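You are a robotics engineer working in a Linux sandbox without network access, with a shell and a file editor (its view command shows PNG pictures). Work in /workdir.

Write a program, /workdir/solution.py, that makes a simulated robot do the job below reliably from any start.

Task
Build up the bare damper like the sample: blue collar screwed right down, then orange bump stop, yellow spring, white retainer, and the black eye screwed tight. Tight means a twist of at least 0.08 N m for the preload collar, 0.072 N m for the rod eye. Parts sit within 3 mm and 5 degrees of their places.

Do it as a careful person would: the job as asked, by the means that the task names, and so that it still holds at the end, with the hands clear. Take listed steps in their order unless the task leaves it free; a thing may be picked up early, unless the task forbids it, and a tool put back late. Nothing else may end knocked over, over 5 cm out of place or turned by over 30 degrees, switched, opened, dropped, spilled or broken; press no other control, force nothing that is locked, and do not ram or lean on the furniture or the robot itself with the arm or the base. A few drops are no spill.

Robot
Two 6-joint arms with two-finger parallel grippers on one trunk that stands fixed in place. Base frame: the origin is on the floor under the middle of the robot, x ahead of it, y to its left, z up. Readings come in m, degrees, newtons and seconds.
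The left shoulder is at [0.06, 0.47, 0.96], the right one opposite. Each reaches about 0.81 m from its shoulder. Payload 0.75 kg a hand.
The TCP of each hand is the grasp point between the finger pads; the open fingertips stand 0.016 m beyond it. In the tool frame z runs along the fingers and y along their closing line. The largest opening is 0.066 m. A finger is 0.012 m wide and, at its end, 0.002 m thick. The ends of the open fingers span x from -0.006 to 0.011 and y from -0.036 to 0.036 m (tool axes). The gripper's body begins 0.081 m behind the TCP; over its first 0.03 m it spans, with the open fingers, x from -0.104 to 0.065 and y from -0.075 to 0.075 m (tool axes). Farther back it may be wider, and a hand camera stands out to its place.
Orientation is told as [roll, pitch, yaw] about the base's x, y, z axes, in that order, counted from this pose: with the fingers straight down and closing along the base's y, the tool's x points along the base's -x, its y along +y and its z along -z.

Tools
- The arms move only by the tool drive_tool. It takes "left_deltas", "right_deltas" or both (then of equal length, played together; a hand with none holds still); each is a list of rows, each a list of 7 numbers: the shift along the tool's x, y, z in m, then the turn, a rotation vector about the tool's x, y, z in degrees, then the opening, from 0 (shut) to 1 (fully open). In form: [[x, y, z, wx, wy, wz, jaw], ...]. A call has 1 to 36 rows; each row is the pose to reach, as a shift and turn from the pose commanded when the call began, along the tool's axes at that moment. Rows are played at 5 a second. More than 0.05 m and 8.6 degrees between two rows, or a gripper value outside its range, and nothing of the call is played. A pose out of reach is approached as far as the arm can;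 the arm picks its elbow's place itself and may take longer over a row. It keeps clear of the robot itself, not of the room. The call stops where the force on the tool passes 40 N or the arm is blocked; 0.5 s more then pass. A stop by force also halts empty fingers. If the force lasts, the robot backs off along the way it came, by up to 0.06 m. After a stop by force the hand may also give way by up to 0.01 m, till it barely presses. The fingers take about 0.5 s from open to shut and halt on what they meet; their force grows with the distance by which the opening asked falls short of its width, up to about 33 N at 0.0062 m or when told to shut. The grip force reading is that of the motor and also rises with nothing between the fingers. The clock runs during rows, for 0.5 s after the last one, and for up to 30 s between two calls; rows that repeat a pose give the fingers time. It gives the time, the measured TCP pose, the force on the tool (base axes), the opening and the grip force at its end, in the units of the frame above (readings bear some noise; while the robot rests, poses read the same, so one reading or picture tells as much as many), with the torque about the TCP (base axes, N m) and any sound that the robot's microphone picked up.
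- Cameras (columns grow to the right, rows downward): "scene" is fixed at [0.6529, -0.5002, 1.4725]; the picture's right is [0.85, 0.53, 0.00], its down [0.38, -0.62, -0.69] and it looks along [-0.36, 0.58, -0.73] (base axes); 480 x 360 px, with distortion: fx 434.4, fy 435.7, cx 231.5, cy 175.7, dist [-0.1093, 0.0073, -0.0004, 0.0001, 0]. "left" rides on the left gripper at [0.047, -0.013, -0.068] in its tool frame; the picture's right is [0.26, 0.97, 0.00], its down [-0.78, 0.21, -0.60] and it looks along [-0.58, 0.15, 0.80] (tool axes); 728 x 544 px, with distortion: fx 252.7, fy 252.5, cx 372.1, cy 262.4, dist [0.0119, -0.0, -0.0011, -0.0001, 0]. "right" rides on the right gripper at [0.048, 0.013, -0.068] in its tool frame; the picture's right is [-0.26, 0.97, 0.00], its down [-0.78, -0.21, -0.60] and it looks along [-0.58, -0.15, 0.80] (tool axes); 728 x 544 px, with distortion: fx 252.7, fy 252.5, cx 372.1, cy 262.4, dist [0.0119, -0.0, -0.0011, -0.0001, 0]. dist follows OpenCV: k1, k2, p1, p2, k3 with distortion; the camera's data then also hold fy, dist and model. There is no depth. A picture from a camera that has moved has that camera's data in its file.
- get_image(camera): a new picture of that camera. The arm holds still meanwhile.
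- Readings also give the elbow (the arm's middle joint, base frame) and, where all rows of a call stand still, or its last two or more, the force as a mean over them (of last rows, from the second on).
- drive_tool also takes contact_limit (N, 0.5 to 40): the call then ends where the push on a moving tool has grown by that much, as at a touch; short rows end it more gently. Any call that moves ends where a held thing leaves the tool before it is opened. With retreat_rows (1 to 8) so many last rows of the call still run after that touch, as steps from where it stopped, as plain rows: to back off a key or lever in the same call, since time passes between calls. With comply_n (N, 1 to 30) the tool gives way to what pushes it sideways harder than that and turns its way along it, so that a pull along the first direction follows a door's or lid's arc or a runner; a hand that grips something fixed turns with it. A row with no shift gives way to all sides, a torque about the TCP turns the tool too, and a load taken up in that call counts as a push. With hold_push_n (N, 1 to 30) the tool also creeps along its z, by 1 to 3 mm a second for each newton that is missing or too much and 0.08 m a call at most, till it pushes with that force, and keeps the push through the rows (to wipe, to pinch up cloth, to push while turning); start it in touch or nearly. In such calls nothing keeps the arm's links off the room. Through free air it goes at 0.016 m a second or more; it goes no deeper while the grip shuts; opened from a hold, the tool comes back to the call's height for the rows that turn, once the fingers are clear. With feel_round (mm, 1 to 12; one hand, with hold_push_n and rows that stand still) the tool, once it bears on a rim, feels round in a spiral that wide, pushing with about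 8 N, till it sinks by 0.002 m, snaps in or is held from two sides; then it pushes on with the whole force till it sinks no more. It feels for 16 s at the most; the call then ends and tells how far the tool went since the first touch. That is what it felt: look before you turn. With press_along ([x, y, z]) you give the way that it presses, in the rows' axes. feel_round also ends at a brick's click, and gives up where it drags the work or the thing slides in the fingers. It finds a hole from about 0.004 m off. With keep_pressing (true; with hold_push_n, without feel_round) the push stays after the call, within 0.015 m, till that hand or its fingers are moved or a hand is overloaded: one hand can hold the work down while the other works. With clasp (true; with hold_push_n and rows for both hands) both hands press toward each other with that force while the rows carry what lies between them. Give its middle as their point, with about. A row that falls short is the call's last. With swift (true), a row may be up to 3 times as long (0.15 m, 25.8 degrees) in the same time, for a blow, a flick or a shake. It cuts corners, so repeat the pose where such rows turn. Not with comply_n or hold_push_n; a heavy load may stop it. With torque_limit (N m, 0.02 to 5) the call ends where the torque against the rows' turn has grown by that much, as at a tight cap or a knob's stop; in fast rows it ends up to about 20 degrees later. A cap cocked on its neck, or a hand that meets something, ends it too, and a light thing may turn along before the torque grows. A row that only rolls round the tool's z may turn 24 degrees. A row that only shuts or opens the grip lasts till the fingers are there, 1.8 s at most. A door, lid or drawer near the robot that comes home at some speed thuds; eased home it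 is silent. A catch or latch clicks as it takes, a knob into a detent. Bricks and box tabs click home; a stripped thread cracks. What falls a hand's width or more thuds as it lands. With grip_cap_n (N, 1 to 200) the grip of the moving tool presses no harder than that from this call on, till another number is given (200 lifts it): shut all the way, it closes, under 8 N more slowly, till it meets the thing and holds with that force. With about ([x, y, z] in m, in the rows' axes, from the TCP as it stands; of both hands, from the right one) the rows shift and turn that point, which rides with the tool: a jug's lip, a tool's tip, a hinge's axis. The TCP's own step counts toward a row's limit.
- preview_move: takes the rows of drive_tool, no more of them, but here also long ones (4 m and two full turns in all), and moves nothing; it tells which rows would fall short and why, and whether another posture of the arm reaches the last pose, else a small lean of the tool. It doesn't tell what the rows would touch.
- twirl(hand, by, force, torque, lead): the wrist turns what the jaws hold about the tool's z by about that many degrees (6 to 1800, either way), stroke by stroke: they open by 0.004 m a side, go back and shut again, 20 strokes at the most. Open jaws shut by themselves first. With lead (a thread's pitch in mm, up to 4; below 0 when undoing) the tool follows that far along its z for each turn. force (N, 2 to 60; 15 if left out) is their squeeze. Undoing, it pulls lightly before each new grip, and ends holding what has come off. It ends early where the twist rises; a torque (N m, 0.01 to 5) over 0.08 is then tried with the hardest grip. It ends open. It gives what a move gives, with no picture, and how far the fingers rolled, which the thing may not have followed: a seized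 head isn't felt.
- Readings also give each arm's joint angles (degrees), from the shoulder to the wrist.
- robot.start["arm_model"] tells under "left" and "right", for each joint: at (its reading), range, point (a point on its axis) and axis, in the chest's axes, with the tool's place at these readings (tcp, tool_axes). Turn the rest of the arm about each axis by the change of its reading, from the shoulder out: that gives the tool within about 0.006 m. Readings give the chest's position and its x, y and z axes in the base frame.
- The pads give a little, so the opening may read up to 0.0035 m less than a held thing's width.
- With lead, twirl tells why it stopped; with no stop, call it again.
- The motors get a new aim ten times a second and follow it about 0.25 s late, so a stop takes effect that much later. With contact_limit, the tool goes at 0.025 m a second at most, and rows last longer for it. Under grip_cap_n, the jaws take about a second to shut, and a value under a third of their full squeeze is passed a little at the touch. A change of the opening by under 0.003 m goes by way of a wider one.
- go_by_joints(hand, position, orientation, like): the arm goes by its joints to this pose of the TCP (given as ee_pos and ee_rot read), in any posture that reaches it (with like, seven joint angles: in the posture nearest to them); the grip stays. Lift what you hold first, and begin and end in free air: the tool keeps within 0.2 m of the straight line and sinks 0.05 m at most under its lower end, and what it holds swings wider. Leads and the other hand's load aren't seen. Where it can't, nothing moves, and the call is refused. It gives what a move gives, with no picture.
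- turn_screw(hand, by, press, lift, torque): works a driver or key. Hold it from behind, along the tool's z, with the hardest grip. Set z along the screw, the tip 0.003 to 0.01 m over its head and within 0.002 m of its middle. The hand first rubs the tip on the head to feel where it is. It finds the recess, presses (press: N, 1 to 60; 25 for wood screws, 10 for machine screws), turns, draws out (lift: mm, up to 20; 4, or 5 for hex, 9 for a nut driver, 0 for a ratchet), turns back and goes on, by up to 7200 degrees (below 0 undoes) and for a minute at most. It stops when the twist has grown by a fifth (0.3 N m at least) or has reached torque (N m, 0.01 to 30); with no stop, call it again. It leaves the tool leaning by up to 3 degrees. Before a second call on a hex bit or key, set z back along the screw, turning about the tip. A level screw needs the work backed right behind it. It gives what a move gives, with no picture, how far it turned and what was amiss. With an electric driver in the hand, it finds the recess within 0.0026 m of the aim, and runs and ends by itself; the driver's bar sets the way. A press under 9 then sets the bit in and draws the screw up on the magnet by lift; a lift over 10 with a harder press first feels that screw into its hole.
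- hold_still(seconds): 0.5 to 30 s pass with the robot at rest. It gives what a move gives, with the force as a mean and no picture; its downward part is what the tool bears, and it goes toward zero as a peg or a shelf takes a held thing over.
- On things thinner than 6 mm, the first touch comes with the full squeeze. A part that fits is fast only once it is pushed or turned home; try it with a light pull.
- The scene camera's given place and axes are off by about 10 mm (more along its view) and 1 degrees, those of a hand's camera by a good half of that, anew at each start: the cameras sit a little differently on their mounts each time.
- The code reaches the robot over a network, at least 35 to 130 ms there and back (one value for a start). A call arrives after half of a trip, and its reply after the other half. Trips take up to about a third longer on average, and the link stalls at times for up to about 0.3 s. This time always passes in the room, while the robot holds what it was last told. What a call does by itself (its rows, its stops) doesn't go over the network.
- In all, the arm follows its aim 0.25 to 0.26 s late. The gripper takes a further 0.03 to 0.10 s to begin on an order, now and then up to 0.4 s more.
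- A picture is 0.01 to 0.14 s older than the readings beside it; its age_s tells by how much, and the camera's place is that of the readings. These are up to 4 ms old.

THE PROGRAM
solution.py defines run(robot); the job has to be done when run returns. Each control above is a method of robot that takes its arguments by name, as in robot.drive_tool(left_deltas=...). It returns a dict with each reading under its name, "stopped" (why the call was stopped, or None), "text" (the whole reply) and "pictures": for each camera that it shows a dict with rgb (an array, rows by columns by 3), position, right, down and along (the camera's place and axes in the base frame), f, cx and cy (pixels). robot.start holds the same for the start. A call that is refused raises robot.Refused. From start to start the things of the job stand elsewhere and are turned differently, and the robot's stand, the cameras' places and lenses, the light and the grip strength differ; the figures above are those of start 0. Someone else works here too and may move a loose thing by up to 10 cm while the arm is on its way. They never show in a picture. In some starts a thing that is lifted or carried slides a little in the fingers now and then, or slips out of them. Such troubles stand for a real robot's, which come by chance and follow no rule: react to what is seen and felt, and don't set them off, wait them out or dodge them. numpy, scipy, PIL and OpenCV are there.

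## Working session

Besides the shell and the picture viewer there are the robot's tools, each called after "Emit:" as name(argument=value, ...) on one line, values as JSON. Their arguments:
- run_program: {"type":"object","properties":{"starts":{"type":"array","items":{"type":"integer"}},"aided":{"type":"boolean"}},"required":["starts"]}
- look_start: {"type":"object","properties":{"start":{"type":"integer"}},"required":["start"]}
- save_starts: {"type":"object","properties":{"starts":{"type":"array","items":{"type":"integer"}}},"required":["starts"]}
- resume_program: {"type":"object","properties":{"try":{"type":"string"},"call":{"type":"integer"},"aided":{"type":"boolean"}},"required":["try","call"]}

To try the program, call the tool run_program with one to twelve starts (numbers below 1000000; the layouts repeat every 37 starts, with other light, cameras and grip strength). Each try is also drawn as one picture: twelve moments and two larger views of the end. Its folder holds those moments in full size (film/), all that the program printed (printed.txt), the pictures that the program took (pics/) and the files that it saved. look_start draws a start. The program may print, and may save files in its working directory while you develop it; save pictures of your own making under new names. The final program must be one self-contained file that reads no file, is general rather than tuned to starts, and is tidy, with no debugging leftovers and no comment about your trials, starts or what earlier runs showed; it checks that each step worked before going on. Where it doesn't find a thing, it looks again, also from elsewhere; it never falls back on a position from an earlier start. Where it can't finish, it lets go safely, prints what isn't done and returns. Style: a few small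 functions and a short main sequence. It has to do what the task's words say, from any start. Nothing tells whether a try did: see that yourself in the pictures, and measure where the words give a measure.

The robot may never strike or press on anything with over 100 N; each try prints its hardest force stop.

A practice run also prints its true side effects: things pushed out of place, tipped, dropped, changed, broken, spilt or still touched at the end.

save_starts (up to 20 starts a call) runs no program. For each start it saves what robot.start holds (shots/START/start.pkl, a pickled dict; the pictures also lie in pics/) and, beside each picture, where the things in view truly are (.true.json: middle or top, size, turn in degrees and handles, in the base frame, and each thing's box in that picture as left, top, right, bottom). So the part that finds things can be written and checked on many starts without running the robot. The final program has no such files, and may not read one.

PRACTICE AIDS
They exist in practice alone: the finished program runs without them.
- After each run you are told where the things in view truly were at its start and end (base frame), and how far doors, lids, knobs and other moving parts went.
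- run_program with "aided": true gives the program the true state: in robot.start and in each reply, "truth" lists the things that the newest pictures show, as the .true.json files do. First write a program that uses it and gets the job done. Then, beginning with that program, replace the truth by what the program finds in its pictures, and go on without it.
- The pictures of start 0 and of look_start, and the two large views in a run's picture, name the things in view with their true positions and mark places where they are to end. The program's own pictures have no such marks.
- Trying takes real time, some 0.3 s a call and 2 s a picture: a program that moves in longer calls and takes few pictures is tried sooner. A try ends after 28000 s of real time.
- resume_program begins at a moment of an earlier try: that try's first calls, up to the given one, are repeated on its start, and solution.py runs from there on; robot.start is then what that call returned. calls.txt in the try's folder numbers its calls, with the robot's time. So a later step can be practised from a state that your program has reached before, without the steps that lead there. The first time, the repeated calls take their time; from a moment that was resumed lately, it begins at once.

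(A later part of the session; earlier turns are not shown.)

```bash
cd /workdir; ls; wc -l src/*.py; cat src/10_geometry.py src/20_arm.py
```

```text
__pycache__
ba.py
cal.pkl
dev.py
fitstand.py
kin.py
lib.py
logs.py
montage.py
off.py
pics
rec.py
runs
sfm.py
shots
solution.py
src
start0
survey.pkl
survey_x.pkl
t_cal.py
t_dims.py
t_epi.py
t_epi2.py
t_ext.py
t_find.py
t_finger.py
t_lag.py
t_ortho.py
t_plan.py
t_survey.py
t_tmp.py
view
   55 src/10_geometry.py
  159 src/20_arm.py
  154 src/30_view.py
  154 src/40_calibration.py
  156 src/50_parts.py
   77 src/60_plan.py
  111 src/70_job.py
  866 total
"""Builds up the bare damper: collar, bump stop, spring, retainer and rod eye."""
import itertools

import cv2
import numpy as np
from scipy import ndimage
from scipy.optimize import least_squares, minimize
from scipy.spatial.transform import Rotation

TABLE = 0.75
OPENING = 0.066
UP = np.array([0.0, 0.0, 1.0])
deg = np.radians


class Failed(Exception):
    """A step that could not be done."""


# ---------------------------------------------------------------- geometry

def turn(vector):
    return Rotation.from_rotvec(vector).as_matrix()


def pose(position=(0, 0, 0), rotation=np.eye(3)):
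    T = np.tile(np.eye(4), np.shape(rotation)[:-2] + (1, 1))
    T[..., :3, :3], T[..., :3, 3] = rotation, position
    return T


def step(six):
    """The pose for a shift and a rotation vector."""
    return pose(six[:3], turn(six[3:]))


def gap(A, B):
    """Shift and rotation vector that lead from pose B to pose A."""
    return np.r_[A[:3, 3] - B[:3, 3], Rotation.from_matrix(A[:3, :3] @ B[:3, :3].T).as_rotvec()]


def carry(T, points):
    return np.asarray(points) @ T[:3, :3].T + T[:3, 3]


def attitude(roll, pitch, yaw):
    """Tool axes for angles in degrees, counted as the robot counts them."""
    return Rotation.from_euler("xyz", [roll, pitch, yaw], degrees=True).as_matrix() * [-1, 1, -1]


def unit(v):
    return v / np.linalg.norm(v, axis=-1, keepdims=True)


inv, norm = np.linalg.inv, np.linalg.norm


# ---------------------------------------------------------------- arms

JOINTS = [0, 1, 3, 4, 5, 6]
SLACK = deg([0.1, 0.7, 0.3, 0.15, 0.2, 0.2])    # how far a joint's aim must lead before it moves
NUDGE = deg([0.03, 0.1, 0.06])                  # least change of aim for a joint that sticks


class Arm:
    """One arm: kinematics, the errors found in its readings, and friction-aware motion."""

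    def __init__(self, robot, name):
        self.robot, self.name, self.side = robot, name, 1 if name == "left" else -1
        start = robot.start
        model = start["arm_model"][name]
        chest = pose(start["chest position"], np.array(start["chest axes"]).T)
        self.zero, self.limits = deg(model["at"])[JOINTS], deg(model["range"])[JOINTS]
        self.points = carry(chest, model["point"])[JOINTS]
        self.axes = unit(np.array(model["axis"])[JOINTS] @ chest[:3, :3].T)
        self.home = chest @ pose(model["tcp"], Rotation.from_matrix(np.array(model["tool_axes"]).T).as_matrix())
        self.errors = np.zeros(12)              # six joint offsets, then the camera's seat
        self.bias = np.zeros(6)                 # aim minus reading, midway through the friction
        self.outline = None
        self.read(start)
        self.aim, self.jaw = self.q.copy(), min(self.width, OPENING)

    def links(self, q):
        T = np.eye(4)
        for i in range(6):
            R = turn(np.multiply.outer(q[..., i] - self.zero[i], self.axes[i]))
            T = T @ pose(self.points[i] - R @ self.points[i], R)
            yield T

    def fk(self, q):
        return list(self.links(q))[-1] @ self.home

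    def jacobian(self, q):
        links = np.array(list(self.links(q)))
        axes = np.einsum("nij,nj->ni", links[:, :3, :3], self.axes)
        points = np.einsum("nij,nj->ni", links[:, :3, :3], self.points) + links[:, :3, 3]
        T = links[-1] @ self.home
        return T, np.c_[np.cross(axes, T[:3, 3] - points), axes].T

    def ik(self, T, seed):
        """The joint readings at which the tool truly has pose T."""
        q = seed + self.errors[:6]
        for _ in range(40):
            now, J = self.jacobian(q)
            error = gap(T, now)
            if abs(error).max() < 1e-5:
                break
            change = np.linalg.solve(J.T @ J + 1e-6 * np.eye(6), J.T @ error)
            q = q + change * min(1, 0.3 / abs(change).max())
            q[2] = max(q[2], deg(18))
        return q - self.errors[:6]

    def wrist(self, T):
        """The wrist's offset from the shoulder at a tool pose."""
        return T[:3, 3] - T[:3, 2] * norm(self.home[:3, 3] - self.points[4]) - self.points[1]

    def heading(self, place):
        return np.arctan2(*(place - self.points[1])[1::-1])

    def overreach(self, T):
        """By how much a tool pose lies too far out, for a bent elbow and a shoulder short of its stop."""
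        upper, fore = self.points[2] - self.points[1], norm(self.points[4] - self.points[2])
        lowest = np.arccos(upper[2] / norm(upper)) + self.limits[1, 1] + self.errors[1] - self.zero[1] - deg(2.5)
        out, up = norm(upper) * np.array([np.sin(lowest), np.cos(lowest)])
        wrist = self.wrist(T)
        beyond = norm(wrist[:2]) - out - np.sqrt(max(0, fore ** 2 - min(0, wrist[2] - up) ** 2))
        return max(beyond, norm(wrist) - 0.985 * (norm(upper) + fore))

    def drawn_in(self, T):
        """The pose, drawn toward the shoulder as far as needed to reach it."""
        for _ in range(3):
            T = pose(-max(0, self.overreach(T)) * unit(self.wrist(T) * [1, 1, 0])) @ T
        return T

    def read(self, reply):
        """Takes in a reply; the tool's position sharpens the rounded joint angles."""
        q = deg(reply[self.name + "_joint angles"])[JOINTS]
        T, J = self.jacobian(q)
        self.q = q + np.linalg.pinv(J[:3]) @ (reply[self.name + "_ee_pos"] - T[:3, 3])
        self.width, self.reply = reply[self.name + "_grip_width"], reply

    @property
    def tool(self):
        return self.fk(self.q + self.errors[:6])

    def drive(self, aims, jaw=None, learn=True, **options):
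        """Plays joint aims as rows and keeps track of the friction."""
        self.jaw = self.jaw if jaw is None else float(np.clip(jaw, 0, OPENING))
        steps = inv(self.fk(self.aim)) @ self.fk(np.array(aims))
        turns = Rotation.from_matrix(steps[:, :3, :3]).as_rotvec(degrees=True)
        rows = np.c_[steps[:, :3, 3], turns, np.full(len(aims), self.jaw / OPENING)]
        before = self.q
        self.read(self.robot.drive_tool(**{self.name + "_deltas": rows.tolist()}, **options))
        self.aim = aims[-1].copy()
        lag, moved = self.aim - self.q, self.q - before
        if self.reply["stopped"] or "hold_push_n" in options:
            self.aim = self.q + self.bias
        elif learn:
            self.bias = np.where(abs(moved) > deg(0.08), lag - np.sign(moved) * SLACK,
                                 np.clip(self.bias, lag - SLACK, lag + SLACK))
        return self.reply

    def follow(self, poses, jaw=None, rest=0, **options):
        """Leads the tool through true poses, each joint's aim ahead by its friction."""
        q, lead, aims = self.q, np.clip(self.aim - self.q - self.bias, -SLACK, SLACK), []
        for T in poses:
            last, q = q, self.ik(T, q)
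            lead = np.clip(lead + 4 * (q - last), -SLACK, SLACK)
            aims.append(q + self.bias + lead)
        rows, last = [], self.aim
        for aim in aims:
            size = gap(self.fk(aim), self.fk(last))
            count = int(max(norm(size[:3]) / 0.045, norm(size[3:]) / deg(8))) + 1
            rows += list(np.linspace(last, aim, count + 1)[1:])
            last = aim
        rows += [last] * rest
        for i in range(0, len(rows), 36):
            if self.drive(rows[i:i + 36], jaw, **options)["stopped"]:
                break
        return self.reply

    def move(self, T, pace=0.03, **options):
        """Goes straight to a true pose, by at most `pace` metres a row, easing in and out."""
        start = self.tool
        spin = self.twist(T) - self.twist(start)
        way = gap(pose(T[:3, 3], turn(-spin * UP) @ T[:3, :3]), start)
        count = int(1.5 * max(norm(way[:3]) / pace, np.hypot(spin, norm(way[3:])) / deg(8))) + 1
        poses = [pose(start[:3, 3] + s * way[:3], turn(s * spin * UP) @ turn(s * way[3:]) @ start[:3, :3])
                 for s in (1 - np.cos(np.linspace(0, np.pi, count + 1)[1:])) / 2]
        return self.follow([self.drawn_in(T) for T in poses[:-1]] + poses[-1:], **options)

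    def twist(self, T):
        """The tool's yaw, counted so that the wrist need not pass its stop between two such values."""
        heading = self.heading(T[:3, 3])
        return heading + (np.arctan2(-T[0, 1], T[1, 1]) - heading + np.pi) % (2 * np.pi) - np.pi

    def settle(self, place, point=(0, 0, 0), within=(0.0005, 0.001), tries=12):
        """Brings a point of the tool to a place, sideways and in height, by the three smooth big joints."""
        for _ in range(tries):
            T, J = self.jacobian(self.q + self.errors[:6])
            error = place - carry(T, point)
            if norm(error[:2]) < within[0] and abs(error[2]) < within[1]:
                return True
            J = J[:3, :3] + np.cross(J[3:, :3].T, T[:3, :3] @ point).T
            change = np.linalg.solve(J, error)
            needed = norm(J * change / np.c_[[within[0], within[0], within[1]]], axis=0) > 0.35
            aim, way = self.aim.copy(), np.sign(change)
            wanted = (self.q + self.bias)[:3] + change + way * SLACK[:3] - aim[:3]
            aim[:3] += needed * way * np.maximum(way * wanted, NUDGE)
            self.drive(list(np.linspace(self.aim, aim, 3)[1:]) + [aim])
        return False

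    def grip(self, jaw, **options):
        return self.drive([self.aim] * 3, jaw, learn=False, **options)
```

```bash
cd /workdir; cat src/30_view.py src/40_calibration.py
```

```text
# ---------------------------------------------------------------- pictures

# Finger outline as the hand's camera sees it (mm, tool axes, y from the pad): outer edge, tip, back edge.
FINGER = np.array([[17.5, 13.2, -20], [9.4, -0.2, 16], [7, -0.2, 16], [-1.1, -0.2, 16], [-15.5, 3.8, -25]]) / 1000


class View:
    """A picture from a hand's camera, placed by the arm's present calibration."""

    def __init__(self, arm, picture=None):
        picture = picture or arm.robot.get_image(camera=arm.name)["pictures"][arm.name]
        axes = Rotation.from_matrix(np.array([picture["right"], picture["down"], picture["along"]]).T)
        self.arm, self.q, self.width = arm, arm.q, arm.width
        self.seat = inv(arm.fk(arm.q)) @ pose(picture["position"], axes.as_matrix())
        self.focus, self.centre = np.array([picture["f"], picture["fy"]]), np.array([picture["cx"], picture["cy"]])
        self.dist = np.array(picture["dist"], float)
        self.rgb = np.array(picture["rgb"], np.uint8)
        upper = self.rgb[:self.rgb.shape[0] // 2:2, ::2].reshape(-1, 3)
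        self.white = np.median(upper[upper[:, 2] >= np.percentile(upper[:, 2], 60)], axis=0).astype(np.float32)

    @property
    def colour(self):
        return self.rgb / self.white

    @property
    def linear(self):
        """Proportional to the light, so that blur does not shift edges."""
        return cv2.LUT(self.rgb, (np.arange(256, dtype=np.float32)[:, None, None] / self.white) ** 2.2)

    @property
    def tool(self):
        return self.arm.fk(self.q + self.arm.errors[:6])

    @property
    def mount(self):
        return self.seat @ step(self.arm.errors[6:])

    @property
    def camera(self):
        return self.tool @ self.mount

    def pixels(self, points, camera=None):
        """Where points show; `camera` is the camera's pose in their frame (the base frame if left out)."""
        p = carry(inv(self.camera if camera is None else camera), points)
        x, y = np.moveaxis(p[..., :2] / np.maximum(p[..., 2:], 0.004), -1, 0)
        k1, k2, p1, p2, _ = self.dist
        r2 = np.minimum(x * x + y * y, 4)
        radial = 1 + k1 * r2 + k2 * r2 * r2
        bend = np.stack([2 * p1 * x * y + p2 * (r2 + 2 * x * x), p1 * (r2 + 2 * y * y) + 2 * p2 * x * y], -1)
        return (np.stack([x, y], -1) * radial[..., None] + bend * (r2 < 4)[..., None]) * self.focus + self.centre

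    def rays(self, pixels):
        """Unit rays, in the camera's axes, through pixels."""
        flat = cv2.undistortPoints(((pixels - self.centre) / self.focus).reshape(-1, 1, 2), np.eye(3), self.dist)
        return unit(np.c_[flat[:, 0], np.ones(len(flat))])

    def free(self):
        """True where no finger covers the picture."""
        mask = np.ones(self.rgb.shape[:2], np.uint8)
        tip = np.array([[x, y, 0.0165] for x in (-0.002, 0.009) for y in (-0.0005, 0.002)])
        far = np.array([[x, y, -0.02] for x in (-0.015, 0.02) for y in (0, 0.014)])
        for side in (1, -1):
            near, back = (self.pixels((p + [0, self.width / 2, 0]) * [1, side, 1], self.mount) for p in (tip, far))
            hull = cv2.convexHull(np.r_[near, near + 10 * (back - near)].round().astype(np.int32))
            cv2.fillConvexPoly(mask, hull, 0)
        return cv2.erode(mask, np.ones((3, 3))) > 0


def sample(image, pixels, outside=np.nan):
    """Interpolated values of an image at an array of pixels."""
    flat = np.asarray(pixels, np.float32).reshape(pixels.shape[0], -1, 2)
    values = cv2.remap(np.asarray(image, np.float32), flat, None, cv2.INTER_LINEAR, borderValue=(outside,) * 4)
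    return values.reshape(pixels.shape[:-1] + image.shape[2:])


def top_view(views, grid, height):
    """The median colour, over the views, of a grid of places at one height over the table."""
    points, layers = np.dstack([grid, np.full(grid.shape[:2], TABLE + height)]), []
    for view in views:
        layer = sample(np.where(view.free()[..., None], view.colour, np.nan), view.pixels(points))
        layer[norm(points - view.camera[:3, 3], axis=-1) > 0.5] = np.nan
        layers.append(layer)
    layers = np.sort(layers, axis=0)
    count = np.isfinite(layers).sum(axis=0, keepdims=True)
    return np.nan_to_num(np.take_along_axis(layers, count // 2 % len(views), axis=0)[0])


def circle(radius, height, angles):
    """Points and tangents of a level circle."""
    c, s = np.cos(angles), np.sin(angles)
    return np.c_[radius * c, radius * s, height + 0 * c, -s, c, 0 * c]


def segment(a, b, count):
    """Points and tangents of a straight edge, its ends left out."""
    return np.c_[np.linspace(a, b, count + 2)[1:-1], np.tile(unit(np.subtract(b, a)), (count, 1))]


def flanks(radius, low, high, eye, count):
    """The two outlines of an upright cylinder; seen from the eye, each runs with the cylinder on its left."""
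    edges = []
    for side in (1, -1):
        angle = np.arctan2(eye[1], eye[0]) + side * np.arccos(min(1, radius / norm(eye[:2])))
        x, y = radius * np.cos(angle), radius * np.sin(angle)
        edges.append(segment(*[(x, y, low), (x, y, high)][::side], count))
    return np.vstack(edges)


def hidden(points, eye, cylinders):
    """True for points that one of the upright cylinders (radius, low, high) hides from the eye."""
    way, covered = eye - points, np.zeros(len(points), bool)
    nearest = -(points[:, :2] * way[:, :2]).sum(1) / (way[:, :2] ** 2).sum(1)
    for radius, low, high in cylinders:
        first, last = np.clip(np.sort([(z - points[:, 2]) / way[:, 2] for z in (low, high)], axis=0), 0, 1)
        closest = points[:, :2] + way[:, :2] * np.clip(nearest, first, last)[:, None]
        covered |= (last - first > 0.002) & (norm(closest, axis=1) < radius - 0.0002)
    return covered


def edge_pixels(view, camera, edges):
    """The pixels of edge points and the normals there, which point to the edge's left."""
    pixels = view.pixels(edges[:, :3], camera)
    along = unit(view.pixels(edges[:, :3] + 1e-4 * edges[:, 3:], camera) - pixels + 1e-9)
    return pixels, along[:, ::-1] * [1, -1]


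def find_edges(view, camera, edges, reach, image, free):
    """Seeks the strongest edge across each model edge. Gives rows of point, pixel, normal and weight."""
    pixels, normals = edge_pixels(view, camera, edges)
    along = normals[:, ::-1] * [-1, 1]
    offsets = np.arange(-reach - 1.5, reach + 1.6, 0.25)
    probes = pixels[:, None] + offsets[:, None] * normals[:, None]
    profile = np.mean([sample(image, probes + k * along[:, None], 0) for k in (-1, 0, 1)], axis=0)
    slope = 4 * ndimage.gaussian_filter1d(profile, 2.5, axis=1, order=1)
    slope = norm(slope, axis=2) / 3 ** 0.5 if slope.ndim == 3 else slope
    peaks = (slope[:, 1:-1] >= slope[:, :-2]) & (slope[:, 1:-1] > slope[:, 2:])
    best = (peaks * slope[:, 1:-1] * np.exp(-(offsets[1:-1] / reach) ** 2)).argmax(axis=1) + 1
    a, b, c = (slope[np.arange(len(best)), best + k] for k in (-1, 0, 1))
    shift = offsets[best] + 0.125 * (a - c) / np.minimum(a - 2 * b + c, -1e-9)
    found = pixels + shift[:, None] * normals
    good = (b > 0.012) & (abs(shift) < reach) & (np.minimum(sample(free, found, 0), sample(free, pixels, 0)) > 0.99)
    return np.c_[edges[:, :3], found, normals, np.minimum(b / 0.08, 1)][good]


def misfit(view, camera, found):
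    """How far, in pixels, the model's edge points lie across the edges that were found for them."""
    return ((view.pixels(found[:, :3], camera) - found[:, 3:5]) * found[:, 5:7]).sum(axis=1)


def soften(residuals, scale):
    """Residuals whose squares grow ever more slowly beyond `scale`."""
    return np.sign(residuals) * np.sqrt(np.log1p((residuals / scale) ** 2))


# ---------------------------------------------------------------- the stands, and calibration on them

PLATE = np.array([0.028, 0.036, 0.0065])        # half sides and thickness
SCREWS = [(x, y, 0.0077) for x in (-0.02, 0.02) for y in (-0.028, 0.028)]
BLOCK, CAP, THREAD = (0.022, 0.007, 0.024), (0.0125, 0.024, 0.035), (0.011, 0.035, 0.0515)
BODY, ROD = (0.0103, 0.0515, 0.0865), (0.0029, 0.0865, 0.1325)
BUILT = (0.017, 0.035, 0.155)                   # all that a finished damper carries
SPREAD = np.r_[deg([1.5, 1, 1, 3, 2, 3]), [0.007] * 3, deg([0.7] * 3)]


def stand_edges(eye, cover):
    """The edges of a stand that show from the eye; `cover` lists cylinders that hide its column."""
    corners = PLATE[:2] * np.array([(1, 1), (-1, 1), (-1, -1), (1, -1)])
    edges = []
    for a, b in zip(corners, np.roll(corners, -1, axis=0)):
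        height = 0 if (eye[:2] - a) @ (a + b) > 0 else PLATE[2]
        edges.append(segment((*a, height), (*b, height), 12))
    edges += [circle(0.0037, 0, np.arange(6) * np.pi / 3) + [*screw, 0, 0, 0] for screw in SCREWS]
    edges += [flanks(*CAP, eye, 2), flanks(*THREAD, eye, 4), flanks(*BODY[:2], BODY[2] - 0.002, eye, 10),
              flanks(*ROD, eye, 12)]
    edges = np.vstack(edges)
    column = [(r + 0.002, low, high) for r, low, high in (BLOCK, CAP, THREAD, BODY, ROD)]
    flat = edges[:, 2] < 0.01
    return edges[~(flat & hidden(edges[:, :3], eye, column) | hidden(edges[:, :3], eye, [BODY, *cover]))]


def finger_outline(views):
    """Signed distance, on a threefold grid, from the open fingers: they stay dark while the scene changes."""
    brightest = np.max([view.colour.mean(axis=2) for view in views], axis=0)
    labels, _ = ndimage.label(cv2.resize(brightest, None, fx=3, fy=3, interpolation=cv2.INTER_CUBIC) > 0.62)
    scene = (labels == np.bincount(labels[labels > 0]).argmax()).astype(np.uint8)
    outside, inside = (cv2.distanceTransform(m, cv2.DIST_L2, cv2.DIST_MASK_PRECISE) for m in (scene, 1 - scene))
    return (outside - inside) / 3


def finger_misfit(view):
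    points = np.vstack([segment(FINGER[i], FINGER[i + 1], 10)[:, :3] for i in (0, 2, 3)]) + [0, OPENING / 2, 0]
    pixels = view.pixels(np.r_[points, points * [1, -1, 1]], view.mount) * 3 + 1
    return ndimage.map_coordinates(view.arm.outline, pixels.T[::-1], order=1, mode="nearest")


def match_features(views):
    """Rows of two view numbers and the two rays of a feature that both views show."""
    sift = cv2.SIFT_create(1000, contrastThreshold=0.02, enable_precise_upscale=True)
    features, rows = [], []
    for view in views:
        mask = (view.arm.outline[1::3, 1::3] > 6).astype(np.uint8)
        points, looks = sift.detectAndCompute(view.rgb.mean(axis=2).astype(np.uint8), mask)
        features.append((view.rays(np.array([p.pt for p in points])), np.sqrt(looks / looks.sum(1, keepdims=True))))
    for i, j in itertools.combinations(range(len(views)), 2):
        distance = 1 - features[i][1] @ features[j][1].T
        best, two = distance.argmin(axis=1), np.partition(distance, 1, axis=1)
        good = (two[:, 0] < 0.6 * two[:, 1]) & (distance.argmin(axis=0)[best] == np.arange(len(best)))
        rows.append(np.c_[np.tile([i, j], (good.sum(), 1)), features[i][0][good], features[j][0][best[good]]])
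    return np.vstack(rows)


def feature_misfit(cameras, matches):
    """How far, in about pixels, the two rays of each match pass each other."""
    A, B = cameras[matches[:, 0].astype(int)], cameras[matches[:, 1].astype(int)]
    a, b = (np.einsum("nij,nj->ni", C[:, :3, :3], ray) for C, ray in ((A, matches[:, 2:5]), (B, matches[:, 5:8])))
    across_a, across_b = (np.cross(A[:, :3, 3] - B[:, :3, 3], ray) for ray in (a, b))
    return 250 * (across_a * b).sum(axis=1) / np.sqrt((across_a ** 2 + across_b ** 2).sum(axis=1))


class Calibration:
    """Finds both arms' errors and the two stands from fingers, matched features and the stands' edges."""

    def __init__(self, arms, views):
        self.arms, self.views, self.first = arms, list(views), {view.arm: view for view in views}
        self.stands, self.covers, self.edges = np.zeros((0, 3)), [], []
        for arm in arms:
            arm.outline = finger_outline([view for view in views if view.arm is arm])
        self.matches = np.zeros((0, 8))
        for scale in (30, 5):
            self.adjust(scale)
        self.matches = match_features(views)
        for scale in (10, 4, 1.5, 0.5):
            self.adjust(scale)
        self.matches = self.matches[abs(feature_misfit(self.cameras(), self.matches)) < 3]

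    def stand(self, number):
        x, y, yaw = self.stands[number]
        return pose((x, y, TABLE), turn(yaw * UP))

    def cameras(self):
        cameras = np.empty((len(self.views), 4, 4))
        for arm in self.arms:
            own = [i for i, view in enumerate(self.views) if view.arm is arm]
            tools = arm.fk(np.array([self.views[i].q for i in own]) + arm.errors[:6])
            cameras[own] = tools @ np.array([self.views[i].seat for i in own]) @ step(arm.errors[6:])
        return cameras

    def adjust(self, scale):
        def residuals(x):
            self.arms[0].errors, self.arms[1].errors, self.stands = x[:12], x[12:24], x[24:].reshape(-1, 3)
            cameras, stands = self.cameras(), [inv(self.stand(k)) for k in range(len(self.stands))]
            terms = [x[:24] / spread[:24], 0.7 * soften(feature_misfit(cameras, self.matches), scale)]
            terms += [soften(finger_misfit(view), scale) * max(1, scale / 2) for view in self.first.values()]
            terms += [soften(misfit(self.views[i], stands[k] @ cameras[i], found), scale) * found[:, 7]
                      for i, k, found in self.edges]
            return np.concatenate(terms)

        spread = np.r_[SPREAD, SPREAD, np.tile([0.003, 0.003, 0.03], len(self.stands))]
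        start = np.r_[self.arms[0].errors, self.arms[1].errors, self.stands.ravel()]
        residuals(least_squares(residuals, start, x_scale=spread, max_nfev=12, ftol=1e-3).x)

    def measure(self, i, reach):
        view = self.views[i]
        for k, cover in enumerate(self.covers):
            camera = inv(self.stand(k)) @ view.camera
            if norm(camera[:3, 3]) < 0.4:
                found = find_edges(view, camera, stand_edges(camera[:3, 3], cover), reach, view.linear, view.free())
                if len(found) > 15:
                    yield i, k, found

    def place_stands(self, damper, sample):
        self.stands, self.covers = np.array([damper, sample]), [[], [BUILT]]
        for reach in (5, 3, 2, 1.5):
            self.edges = [e for i in range(len(self.views)) for e in self.measure(i, reach)]
            self.adjust(reach / 4)


def band(size, inner, outer, yaw=None):
    """An averaging kernel between two circles (radii in mm) or, given a yaw, two outlines of the plate."""
    x, y = np.mgrid[-size:size + 1, -size:size + 1]
    distance = np.hypot(x, y)
    if yaw is not None:
        distance = np.maximum(abs(x * np.cos(yaw) + y * np.sin(yaw)) - 1000 * PLATE[0],
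                              abs(y * np.cos(yaw) - x * np.sin(yaw)) - 1000 * PLATE[1])
    kernel = ((distance >= inner) & (distance <= outer)).astype(np.float32)
    return kernel / kernel.sum()


def find_stands(views, grid, top):
    """Place and yaw of the bare damper's stand and of the sample's: dark plates, the sample's under yellow."""
    dark, yaws = np.clip((0.7 - top.max(axis=2)) / 0.2, 0, 1), deg(np.arange(0, 180, 3))
    scores = np.array([cv2.filter2D(dark, -1, band(56, -7, -1, yaw) - band(56, 2, 7, yaw)) for yaw in yaws])
    best, stands = scores.max(axis=0), []
    for _ in range(2):
        i, j = np.unravel_index(best.argmax(), best.shape)
        if best[i, j] < 0.7:
            raise Failed("the damper and the sample were not both found")
        stands.append([*grid[i, j], yaws[scores[:, i, j].argmax()]])
        best[norm(grid - grid[i, j], axis=2) < 0.05] = 0

    def yellowness(stand):
        patch = np.mgrid[-0.012:0.013:0.001, -0.012:0.013:0.001].T + stand[:2]
        colour = top_view(views, patch, 0.08)
        return np.mean(colour[..., 1] - colour[..., 2])

    return sorted(stands, key=yellowness)
```

```bash
cd /workdir; cat src/50_parts.py src/60_plan.py src/70_job.py
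```

```text
# ---------------------------------------------------------------- finding the parts

class Part:
    """A loose part. Its frame has the origin in the middle of its foot and z along its axis."""

    def __init__(self, name, rings, bore, seat, tips, hold):
        self.name, self.rings, self.bore = name, np.array(rings) / 1000, bore / 1000
        self.radius, self.height = self.rings[:, 0].max(), self.rings[:, 2].max()
        self.seat = seat / 1000                 # its foot over the table when it is in place
        self.tips = tips / 1000                 # the lowest fingertip over its foot when it is held
        self.hold = hold / 1000                 # from the fingertips back to the middle of the grip


COLLAR = Part("blue collar", [(16.5, 0, 9)], bore=11, seat=35, tips=1.5, hold=3.5)
STOP = Part("orange bump stop", [(8, 0, 12)], bore=3.2, seat=86.5, tips=2.5, hold=4.5)
SPRING = Part("yellow spring", [(14.5, 0, 74)], bore=12, seat=44, tips=48, hold=10)
RETAINER = Part("white retainer", [(11.5, 0, 5), (15.5, 5, 9)], bore=3.2, seat=113, tips=2, hold=3.5)
EYE = Part("black rod eye", [(7, 0, 16), (7, 16, 30)], bore=3, seat=122, tips=5, hold=5)
PARTS = [COLLAR, STOP, SPRING, RETAINER, EYE]
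GRID = np.moveaxis(np.mgrid[0.18:0.66:0.001, -0.42:0.40:0.001], 0, -1)


def likeness(part, colour):
    """From 0 to 1, how well colours (the table's white being 1, 1, 1) fit a part."""
    r, g, b = np.moveaxis(colour, -1, 0)
    orange = (r - g) / (r + g + 0.1)
    value = {COLLAR: lambda: ((b - r) / (b + r + 0.1) - 0.15) / 0.15,
             STOP: lambda: (orange - 0.12) / 0.08,
             SPRING: lambda: np.minimum((g - b) / (g + b + 0.1) - 0.06, 0.28 - 1.5 * orange) / 0.1,
             RETAINER: lambda: np.minimum(b - 0.4, 0.3 - abs(r - b)) / 0.15,
             EYE: lambda: np.minimum(0.55 - np.maximum(r, b), 0.25 - abs(r - b)) / 0.15}[part]()
    value = np.clip(value, 0, 1).astype(np.float32)
    return cv2.morphologyEx(value, cv2.MORPH_CLOSE, np.ones((9, 9))) if part is SPRING else value


def outline(part, eye):
    """The edges of a part's outline seen from the eye (in its frame), each with the part on its left."""
    edges, facing = [], np.arctan2(eye[1], eye[0])
    for radius, low, high in part.rings:
        half = np.arccos(min(1, radius / norm(eye[:2])))
        near, far = np.linspace(-half, half, 18)[1:-1], np.linspace(half, 2 * np.pi - half, 22)[1:-1]
        edges.append(flanks(radius, low, high, eye, int(np.clip((high - low) * 800, 4, 20))))
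        for height, above in ((low, -1), (high, 1)):
            behind = (eye[2] - height) * above > 0
            edges.append(circle(radius, height, facing + (far if behind else near)) * [1, 1, 1, *[-above * (-1) ** behind] * 3])
    edges = np.vstack(edges)
    points = edges[:, :3]
    beyond = ~hidden(points, eye, part.rings) & ~hidden(points, 2 * points - eye, part.rings)
    return edges[beyond]


def agreement(part, view, camera):
    """From 0 to 1, how much the view looks as if the part were there; None where it would not show."""
    edges = outline(part, camera[:3, 3])
    pixels = view.pixels(edges[:, :3], camera)
    middle, free = view.pixels(part.height / 2 * UP, camera), view.free()
    own = likeness(part, view.colour)
    inner, outer = middle + 0.7 * (pixels - middle), pixels + unit(pixels - middle) * 0.004 * view.focus / norm(camera[:3, 3])
    shows = np.minimum(sample(free, inner[None], 0), sample(free, outer[None], 0))[0] > 0.99
    if shows.mean() < 0.3:
        return None
    inside, outside = (sample(own, p[None, shows]).mean() for p in (inner, outer))
    if part is RETAINER:
        grey, hole = view.colour.mean(axis=2), view.pixels(part.height * UP, camera)
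        darkest = np.nanmin(sample(grey, hole + np.mgrid[-2:3, -2:3].T, 1))
        return inside * np.clip(3 * (1 - darkest / np.median(sample(grey, inner[None, shows]))), 0, 1)
    return inside * (1 - outside)


def candidates(part, top):
    """The likeliest places of a part in a top view, with their scores."""
    def mean(image, inner, outer):
        return cv2.filter2D(image, -1, band(int(outer) + 1, inner, outer), borderType=cv2.BORDER_CONSTANT)

    radius, bore, table = 1000 * part.radius, 1000 * part.bore, likeness(RETAINER, top)
    if part is RETAINER:
        grey = top.mean(axis=2)
        face = mean(grey, bore + 2, radius - 2)
        rough = np.sqrt(abs(mean(grey ** 2, bore + 2, radius - 2) - face ** 2))
        scores = np.clip(2.5 * (face - mean(grey, 0, bore - 1) - 3 * rough) / (face + 0.1), 0, 1)
        scores *= mean(table, bore + 2, radius + 8) ** 2
    else:
        scores = mean(likeness(part, top), 0 if part in (SPRING, EYE) else bore + 0.5, radius)
        scores *= (0.1 + 0.9 * mean(table, radius + 3, radius + 10)) ** (1 if part is SPRING else 2)
    for _ in range(5):
        best = np.unravel_index(scores.argmax(), scores.shape)
        yield GRID[best], scores[best]
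        scores[norm(GRID - GRID[best], axis=2) < 0.01] = 0


def rank_places(part, views, top, stands):
    """Places where the part may stand, best first, with how well the top view and the single views bear it out."""
    ranked = []
    for (x, y), score in candidates(part, top):
        place = pose((x, y, TABLE))
        votes = [agreement(part, view, inv(place) @ view.camera) for view in views]
        votes = [vote for vote in votes if vote is not None]
        if votes and norm(stands[:, :2] - (x, y), axis=1).min() > 0.03:
            ranked.append((max(score, 0) ** 0.5 * np.percentile(votes, 35), place))
    return sorted(ranked, key=lambda entry: -entry[0])


def part_edges(part, eye):
    edges = outline(part, eye)
    if part is EYE:
        return edges[edges[:, 2] < part.rings[0, 2] - 0.001]
    if part is SPRING:
        return edges
    return np.r_[edges, circle(part.bore, part.height, np.arange(20) * np.pi / 10) * [1, 1, 1, -1, -1, -1]]


def best_shift(part, view, camera, within):
    """The sideways shift (in the part's frame, across the line of sight) that lays its outline on its colour."""
    edges = part_edges(part, camera[:3, 3])
    pixels, normals = edge_pixels(view, camera, edges)
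    own = view.colour.mean(axis=2) if part is RETAINER else likeness(part, view.colour)
    own = cv2.GaussianBlur(np.where(view.free(), own, np.nan), (3, 3), 0)
    scale = norm(camera[:3, 3]) / view.focus[0]
    size = min(int(within / scale), 45)
    shifts = np.mgrid[-size:size + 1, -size:size + 1].reshape(2, -1).T
    contrast = np.nan_to_num(sample(own, pixels + 2 * normals + shifts[:, None]) - sample(own, pixels - 2 * normals + shifts[:, None]))
    if part is RETAINER:
        contrast = np.clip(contrast, -0.03, np.where(norm(edges[:, :2], axis=1) < 0.005, 0.5, 0.05))
    middle = view.pixels(part.height / 2 * UP, camera)
    before, after = view.rays(np.array([middle, middle + shifts[contrast.sum(axis=1).argmax()]])) @ camera[:3, :3].T
    return before, after


def fit_part(part, sights, guess, spread, within):
    """The part's pose that fits its edges best.

    `sights` pairs views with their cameras' poses, in the same frame as `guess`. `spread` tells how far the
    guess may be off along and about that frame's axes; `within` how far it is sought for in the last view.
    """
    def placed(x):
        return pose(guess[:3, 3] + x[:3], turn(x[3:]) @ guess[:3, :3])

    def residuals(x, found, scale):
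        terms = [soften(misfit(view, inv(placed(x)) @ camera, f), scale) * f[:, 7] for (view, camera), f in zip(sights, found)]
        return np.concatenate(terms + [x / spread])

    view, camera = sights[-1]
    own = inv(guess) @ camera
    before, after = (guess[:3, :3] @ ray for ray in best_shift(part, view, own, within))
    distance, across = norm(own[:3, 3] - part.height / 2 * UP), np.eye(3) - np.outer(after, after)
    weights = np.diag(1e-4 / np.array(spread[:3]))
    x = np.r_[np.linalg.lstsq(np.r_[across, weights], np.r_[-distance * across @ before, 0, 0, 0])[0], 0, 0, 0]
    images = [(likeness(part, view.colour) if part is SPRING else view.linear, view.free()) for view, _ in sights]
    for reach in (4, 3, 2, 1.5):
        cameras = [inv(placed(x)) @ camera for _, camera in sights]
        found = [find_edges(view, camera, part_edges(part, camera[:3, 3]), reach, *image)
                 for (view, _), camera, image in zip(sights, cameras, images)]
        x = least_squares(residuals, x, x_scale=spread, args=(found, reach / 4), max_nfev=8).x
    return placed(x)


# ---------------------------------------------------------------- choosing grasps

LEANS = (25, 15, 35, 45, 5)                     # degrees by which the fingers point away from the camera's side
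PAD = 0.003                                     # the middle of the pads along the tool's x


def grasp(part, lean):
    """The tool's pose in the frame of the part that it holds."""
    axes = attitude(0, -lean, 0)
    height = part.tips + part.hold * np.cos(deg(lean)) + 0.005 * np.sin(deg(lean))
    return pose(height * UP - axes @ [PAD, 0, 0.016 - part.hold], axes)


def spot(place, yaw, rise=0):
    """An upright frame at a place, or some way over it."""
    return pose(np.asarray(place) + rise * UP, turn(yaw * UP))


def lattice(xs, ys, zs):
    return np.array(list(itertools.product(xs, ys, zs))) / 1000


HAND = np.vstack([lattice((-20, 8, 35), range(-75, 76, 15), (-78, -100)), lattice((45, 58, 70), (-30, -10, 10, 30), (-62, -90)),
                  lattice((-104, -80, -55), (-22, 0, 22), (-100, -135)),
                  lattice((-35, 0, 35), (-40, 0, 40), range(-120, -241, -30))])


def hand_points(opening):
    """Points on the hand, in the tool's frame."""
    finger = np.vstack([lattice(np.linspace(-3 - 25 * s, 9 + 22 * s, 3), (0, 2 + 22 * s), [16 - 70 * s])
                        for s in np.linspace(0, 1, 8)]) + [0, opening / 2, 0]
    return np.vstack([finger, finger * [1, -1, 1], HAND])


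def clearance(arm, T, points, posts):
    """The least distance from the hand and forearm to upright posts (rows of x, y, radius, top)."""
    forearm = arm.points[1] + np.outer(np.linspace(0.7, 1, 7), arm.wrist(T)) - 0.035 * UP
    points = np.r_[carry(T, points), forearm]
    posts = posts[norm(posts[:, :2] - T[:2, 3], axis=1) < 0.3]
    aside = norm(points[:, None, :2] - posts[:, :2], axis=2) - posts[:, 2]
    return np.maximum(aside, points[:, 2:] - TABLE - posts[:, 3]).min(initial=1)


def crowding(room):
    return np.inf if room < 0.002 else 3 * max(0, 1 - room / 0.014)


def best_pick(arm, part, place, lean, posts):
    """The cost and yaw of the best way to stand the hand round a part on the table."""
    best, hold, points = (np.inf, 0), grasp(part, lean), hand_points(2 * part.radius + 0.018)
    for swing in sorted(range(-120, 121, 15), key=abs):
        yaw, cost = arm.heading(place) + deg(swing), abs(swing) / 90
        poses = [spot(place, yaw, rise) @ hold for rise in (0, 0.03, 0.07, 0.11, 0.15)]
        if cost < best[0] and max(arm.overreach(T) for T in poses[:2]) < 0:
            cost += crowding(min(clearance(arm, arm.drawn_in(T), points, posts) for T in poses))
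            best = min(best, (cost, yaw))
    return best


def mount_yaws(arm, part, foot, lean, posts):
    """The widest run of yaws at which the hand can lead a part from over the rod down to its seat."""
    hold, points, runs = grasp(part, lean), hand_points(2 * part.radius + 0.02), [[]]
    for yaw in arm.heading(foot) + deg(np.arange(-75, 76, 5)):
        low, high = (spot(foot, yaw, rise) @ hold for rise in (part.seat, ROD[2] + 0.015))
        if max(arm.overreach(low), arm.overreach(high)) < 0 and clearance(arm, low, points, posts) > 0.012:
            runs[-1].append(yaw)
        else:
            runs.append([])
    return max(runs, key=len)


def mount_cost(part, yaws):
    if len(yaws) < (13 if part in (COLLAR, EYE) else 3):
        return np.inf
    return max(0, 2.5 - yaws[-1] + yaws[0]) * (1.5 if part in (COLLAR, EYE) else 0.5)


# ---------------------------------------------------------------- the job

SURVEY = [((0.30, 0.20, 1.02), (0, -15, -20)), ((0.28, 0.10, 1.00), (0, -20, 5)), ((0.36, 0.06, 0.97), (0, -10, 45)),
          ((0.34, 0.00, 0.98), (0, -5, -55)), ((0.42, 0.10, 0.97), (15, 10, -45)), ((0.45, 0.12, 0.98), (0, -15, -100)),
          ((0.50, 0.20, 0.98), (0, -20, -140)), ((0.32, 0.22, 0.96), (0, -35, -55))]      # for the left arm
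CLEAR = 0.175                                   # height over the table at which things may pass anywhere
ON_TABLE, IN_HAND = [0.01, 0.01, 0.0007, 1e-4, 1e-4, 1e-4], [0.003, 0.001, 0.003, 0.01, 0.03, 0.01]


def mirrored(arm, position, angles):
    return pose(np.multiply(position, [1, arm.side, 1]), attitude(*np.multiply(angles, [arm.side, 1, arm.side])))


class Bench:
    """What is known of the arms and of the things on the table."""

    def __init__(self, robot):
        self.arms = [Arm(robot, "right"), Arm(robot, "left")]
        self.places, self.mounted = {}, []

    def park(self, arm):
        home = mirrored(arm, (0.25, 0.38, 1.05), (0, 0, 0))
        if norm(gap(home, arm.tool)[:3]) > 0.05:
            arm.move(home, pace=0.045)

    def use(self, arm):
        self.park(self.arms[arm is self.arms[0]])

    def tour(self, arm, stations):
        self.use(arm)
        for position, angles in stations:
            arm.move(mirrored(arm, position, angles), pace=0.045, jaw=OPENING, rest=4)
            yield View(arm)

    def survey(self):
        views = [view for arm in self.arms for view in self.tour(arm, SURVEY)]
        self.calibration = Calibration(self.arms, views)
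        self.calibration.place_stands(*find_stands(views, GRID, top_view(views, GRID, 0.006)))
        self.take_stock(views)

    def take_stock(self, views):
        top, stands = top_view(views, GRID, 0.009), self.calibration.stands
        for part in PARTS:
            if part not in self.mounted:
                ranked = rank_places(part, views, top, stands)
                self.places[part] = ranked[0][1][:3, 3] if ranked and ranked[0][0] > 0.45 else None
        self.bare = cv2.erode(likeness(RETAINER, top), np.ones((3, 3))) > 0.5
        cells = GRID[::8, ::8][(cv2.blur(top[..., 0], (5, 5)) < 0.5)[::8, ::8] & (top[::8, ::8, 0] > 0)]
        for x, y, radius, _ in self.posts(clutter=False):
            cells = cells[norm(cells - (x, y), axis=1) > radius + 0.008]
        self.clutter = np.c_[cells, np.tile([0.006, 0.055], (len(cells), 1))]

    @property
    def foot(self):
        """The middle of the damper's stand, on the table."""
        return self.calibration.stand(0)[:3, 3]

    def posts(self, without=None, damper=True, clutter=True):
        """What stands on the table, as rows of x, y, radius and top."""
        rows = [(*place[:2], part.radius + 0.001, part.height) for part, place in self.places.items()
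                if part is not without and place is not None]
        for k in range(not damper, 2):
            shapes = [(0.044, 0.008), (BLOCK[0], BLOCK[2]), (CAP[0], BODY[2]), (ROD[0], ROD[2])]
            shapes += [(radius, top) for radius, _, top in self.calibration.covers[k]]
            rows += [(*self.calibration.stands[k, :2], *shape) for shape in shapes]
        return np.vstack([rows] + [self.clutter] * clutter)

    def plan(self, part):
        """The cheapest way to bring a part to the damper: cost, arm, lean, yaw at the table, yaws at the damper."""
        ways = []
        for arm, lean in itertools.product(self.arms, LEANS):
            yaws = mount_yaws(arm, part, self.foot, lean, self.posts(part, damper=False))
            cost = mount_cost(part, yaws) + abs(lean - LEANS[0]) / 12
            if cost < min([way[0] for way in ways], default=np.inf):
                extra, yaw = best_pick(arm, part, self.places[part], lean, self.posts(part))
                ways.append((cost + extra, arm, lean, yaw, yaws))
        return min(ways, key=lambda way: way[0])

    def travel(self, arm, T, below=0.02, **options):
        """Goes to a pose over all things; `below` is how far the load hangs under the TCP."""
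        height = TABLE + CLEAR + below
        for end in (arm.tool, T):
            arm.move(arm.drawn_in(pose(max(0, height - end[2, 3]) * UP) @ end), **options)
        arm.move(T, rest=3, **options)

    def pick(self, part, arm, lean, yaw):
        """Takes a part from the table; gives its pose in the tool's frame."""
        hold, place, views = grasp(part, lean), pose(self.places[part]), []
        self.use(arm)
        self.travel(arm, arm.drawn_in(spot(place[:3, 3], yaw, 0.075 if part is not SPRING else 0.05) @ hold), jaw=OPENING)
        for rise in (0.025, 0.004):
            views.append(View(arm))
            place = fit_part(part, [(view, view.camera) for view in views], place, ON_TABLE, 0.012)
            print(part.name, 'place', place[:3, 3].round(4), agreement(part, views[-1], inv(place) @ views[-1].camera))
            target = spot(place[:3, 3], yaw, rise) @ hold
            arm.grip(2 * part.radius + 0.018)
            arm.move(target, pace=0.01, rest=1)
            arm.settle(target[:3, 3], within=(0.001, 0.002))
        view = View(arm)
        place = fit_part(part, [(v, v.camera) for v in views + [view]], place, ON_TABLE, 0.005)
        print(part.name, 'place', place[:3, 3].round(4))
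        ok = arm.settle((spot(place[:3, 3], yaw) @ hold)[:3, 3], within=(0.0006, 0.0007))
        print('settled', ok, gap(spot(place[:3, 3], yaw) @ hold, arm.tool) * 1000)
        arm.grip(0, grip_cap_n=200)
        held = inv(arm.tool) @ place
        print('width', arm.width, arm.reply[arm.name + '_gripper_force'])
        View(arm)
        arm.move(pose(0.03 * UP) @ arm.tool, pace=0.01, rest=3)
        return held
```

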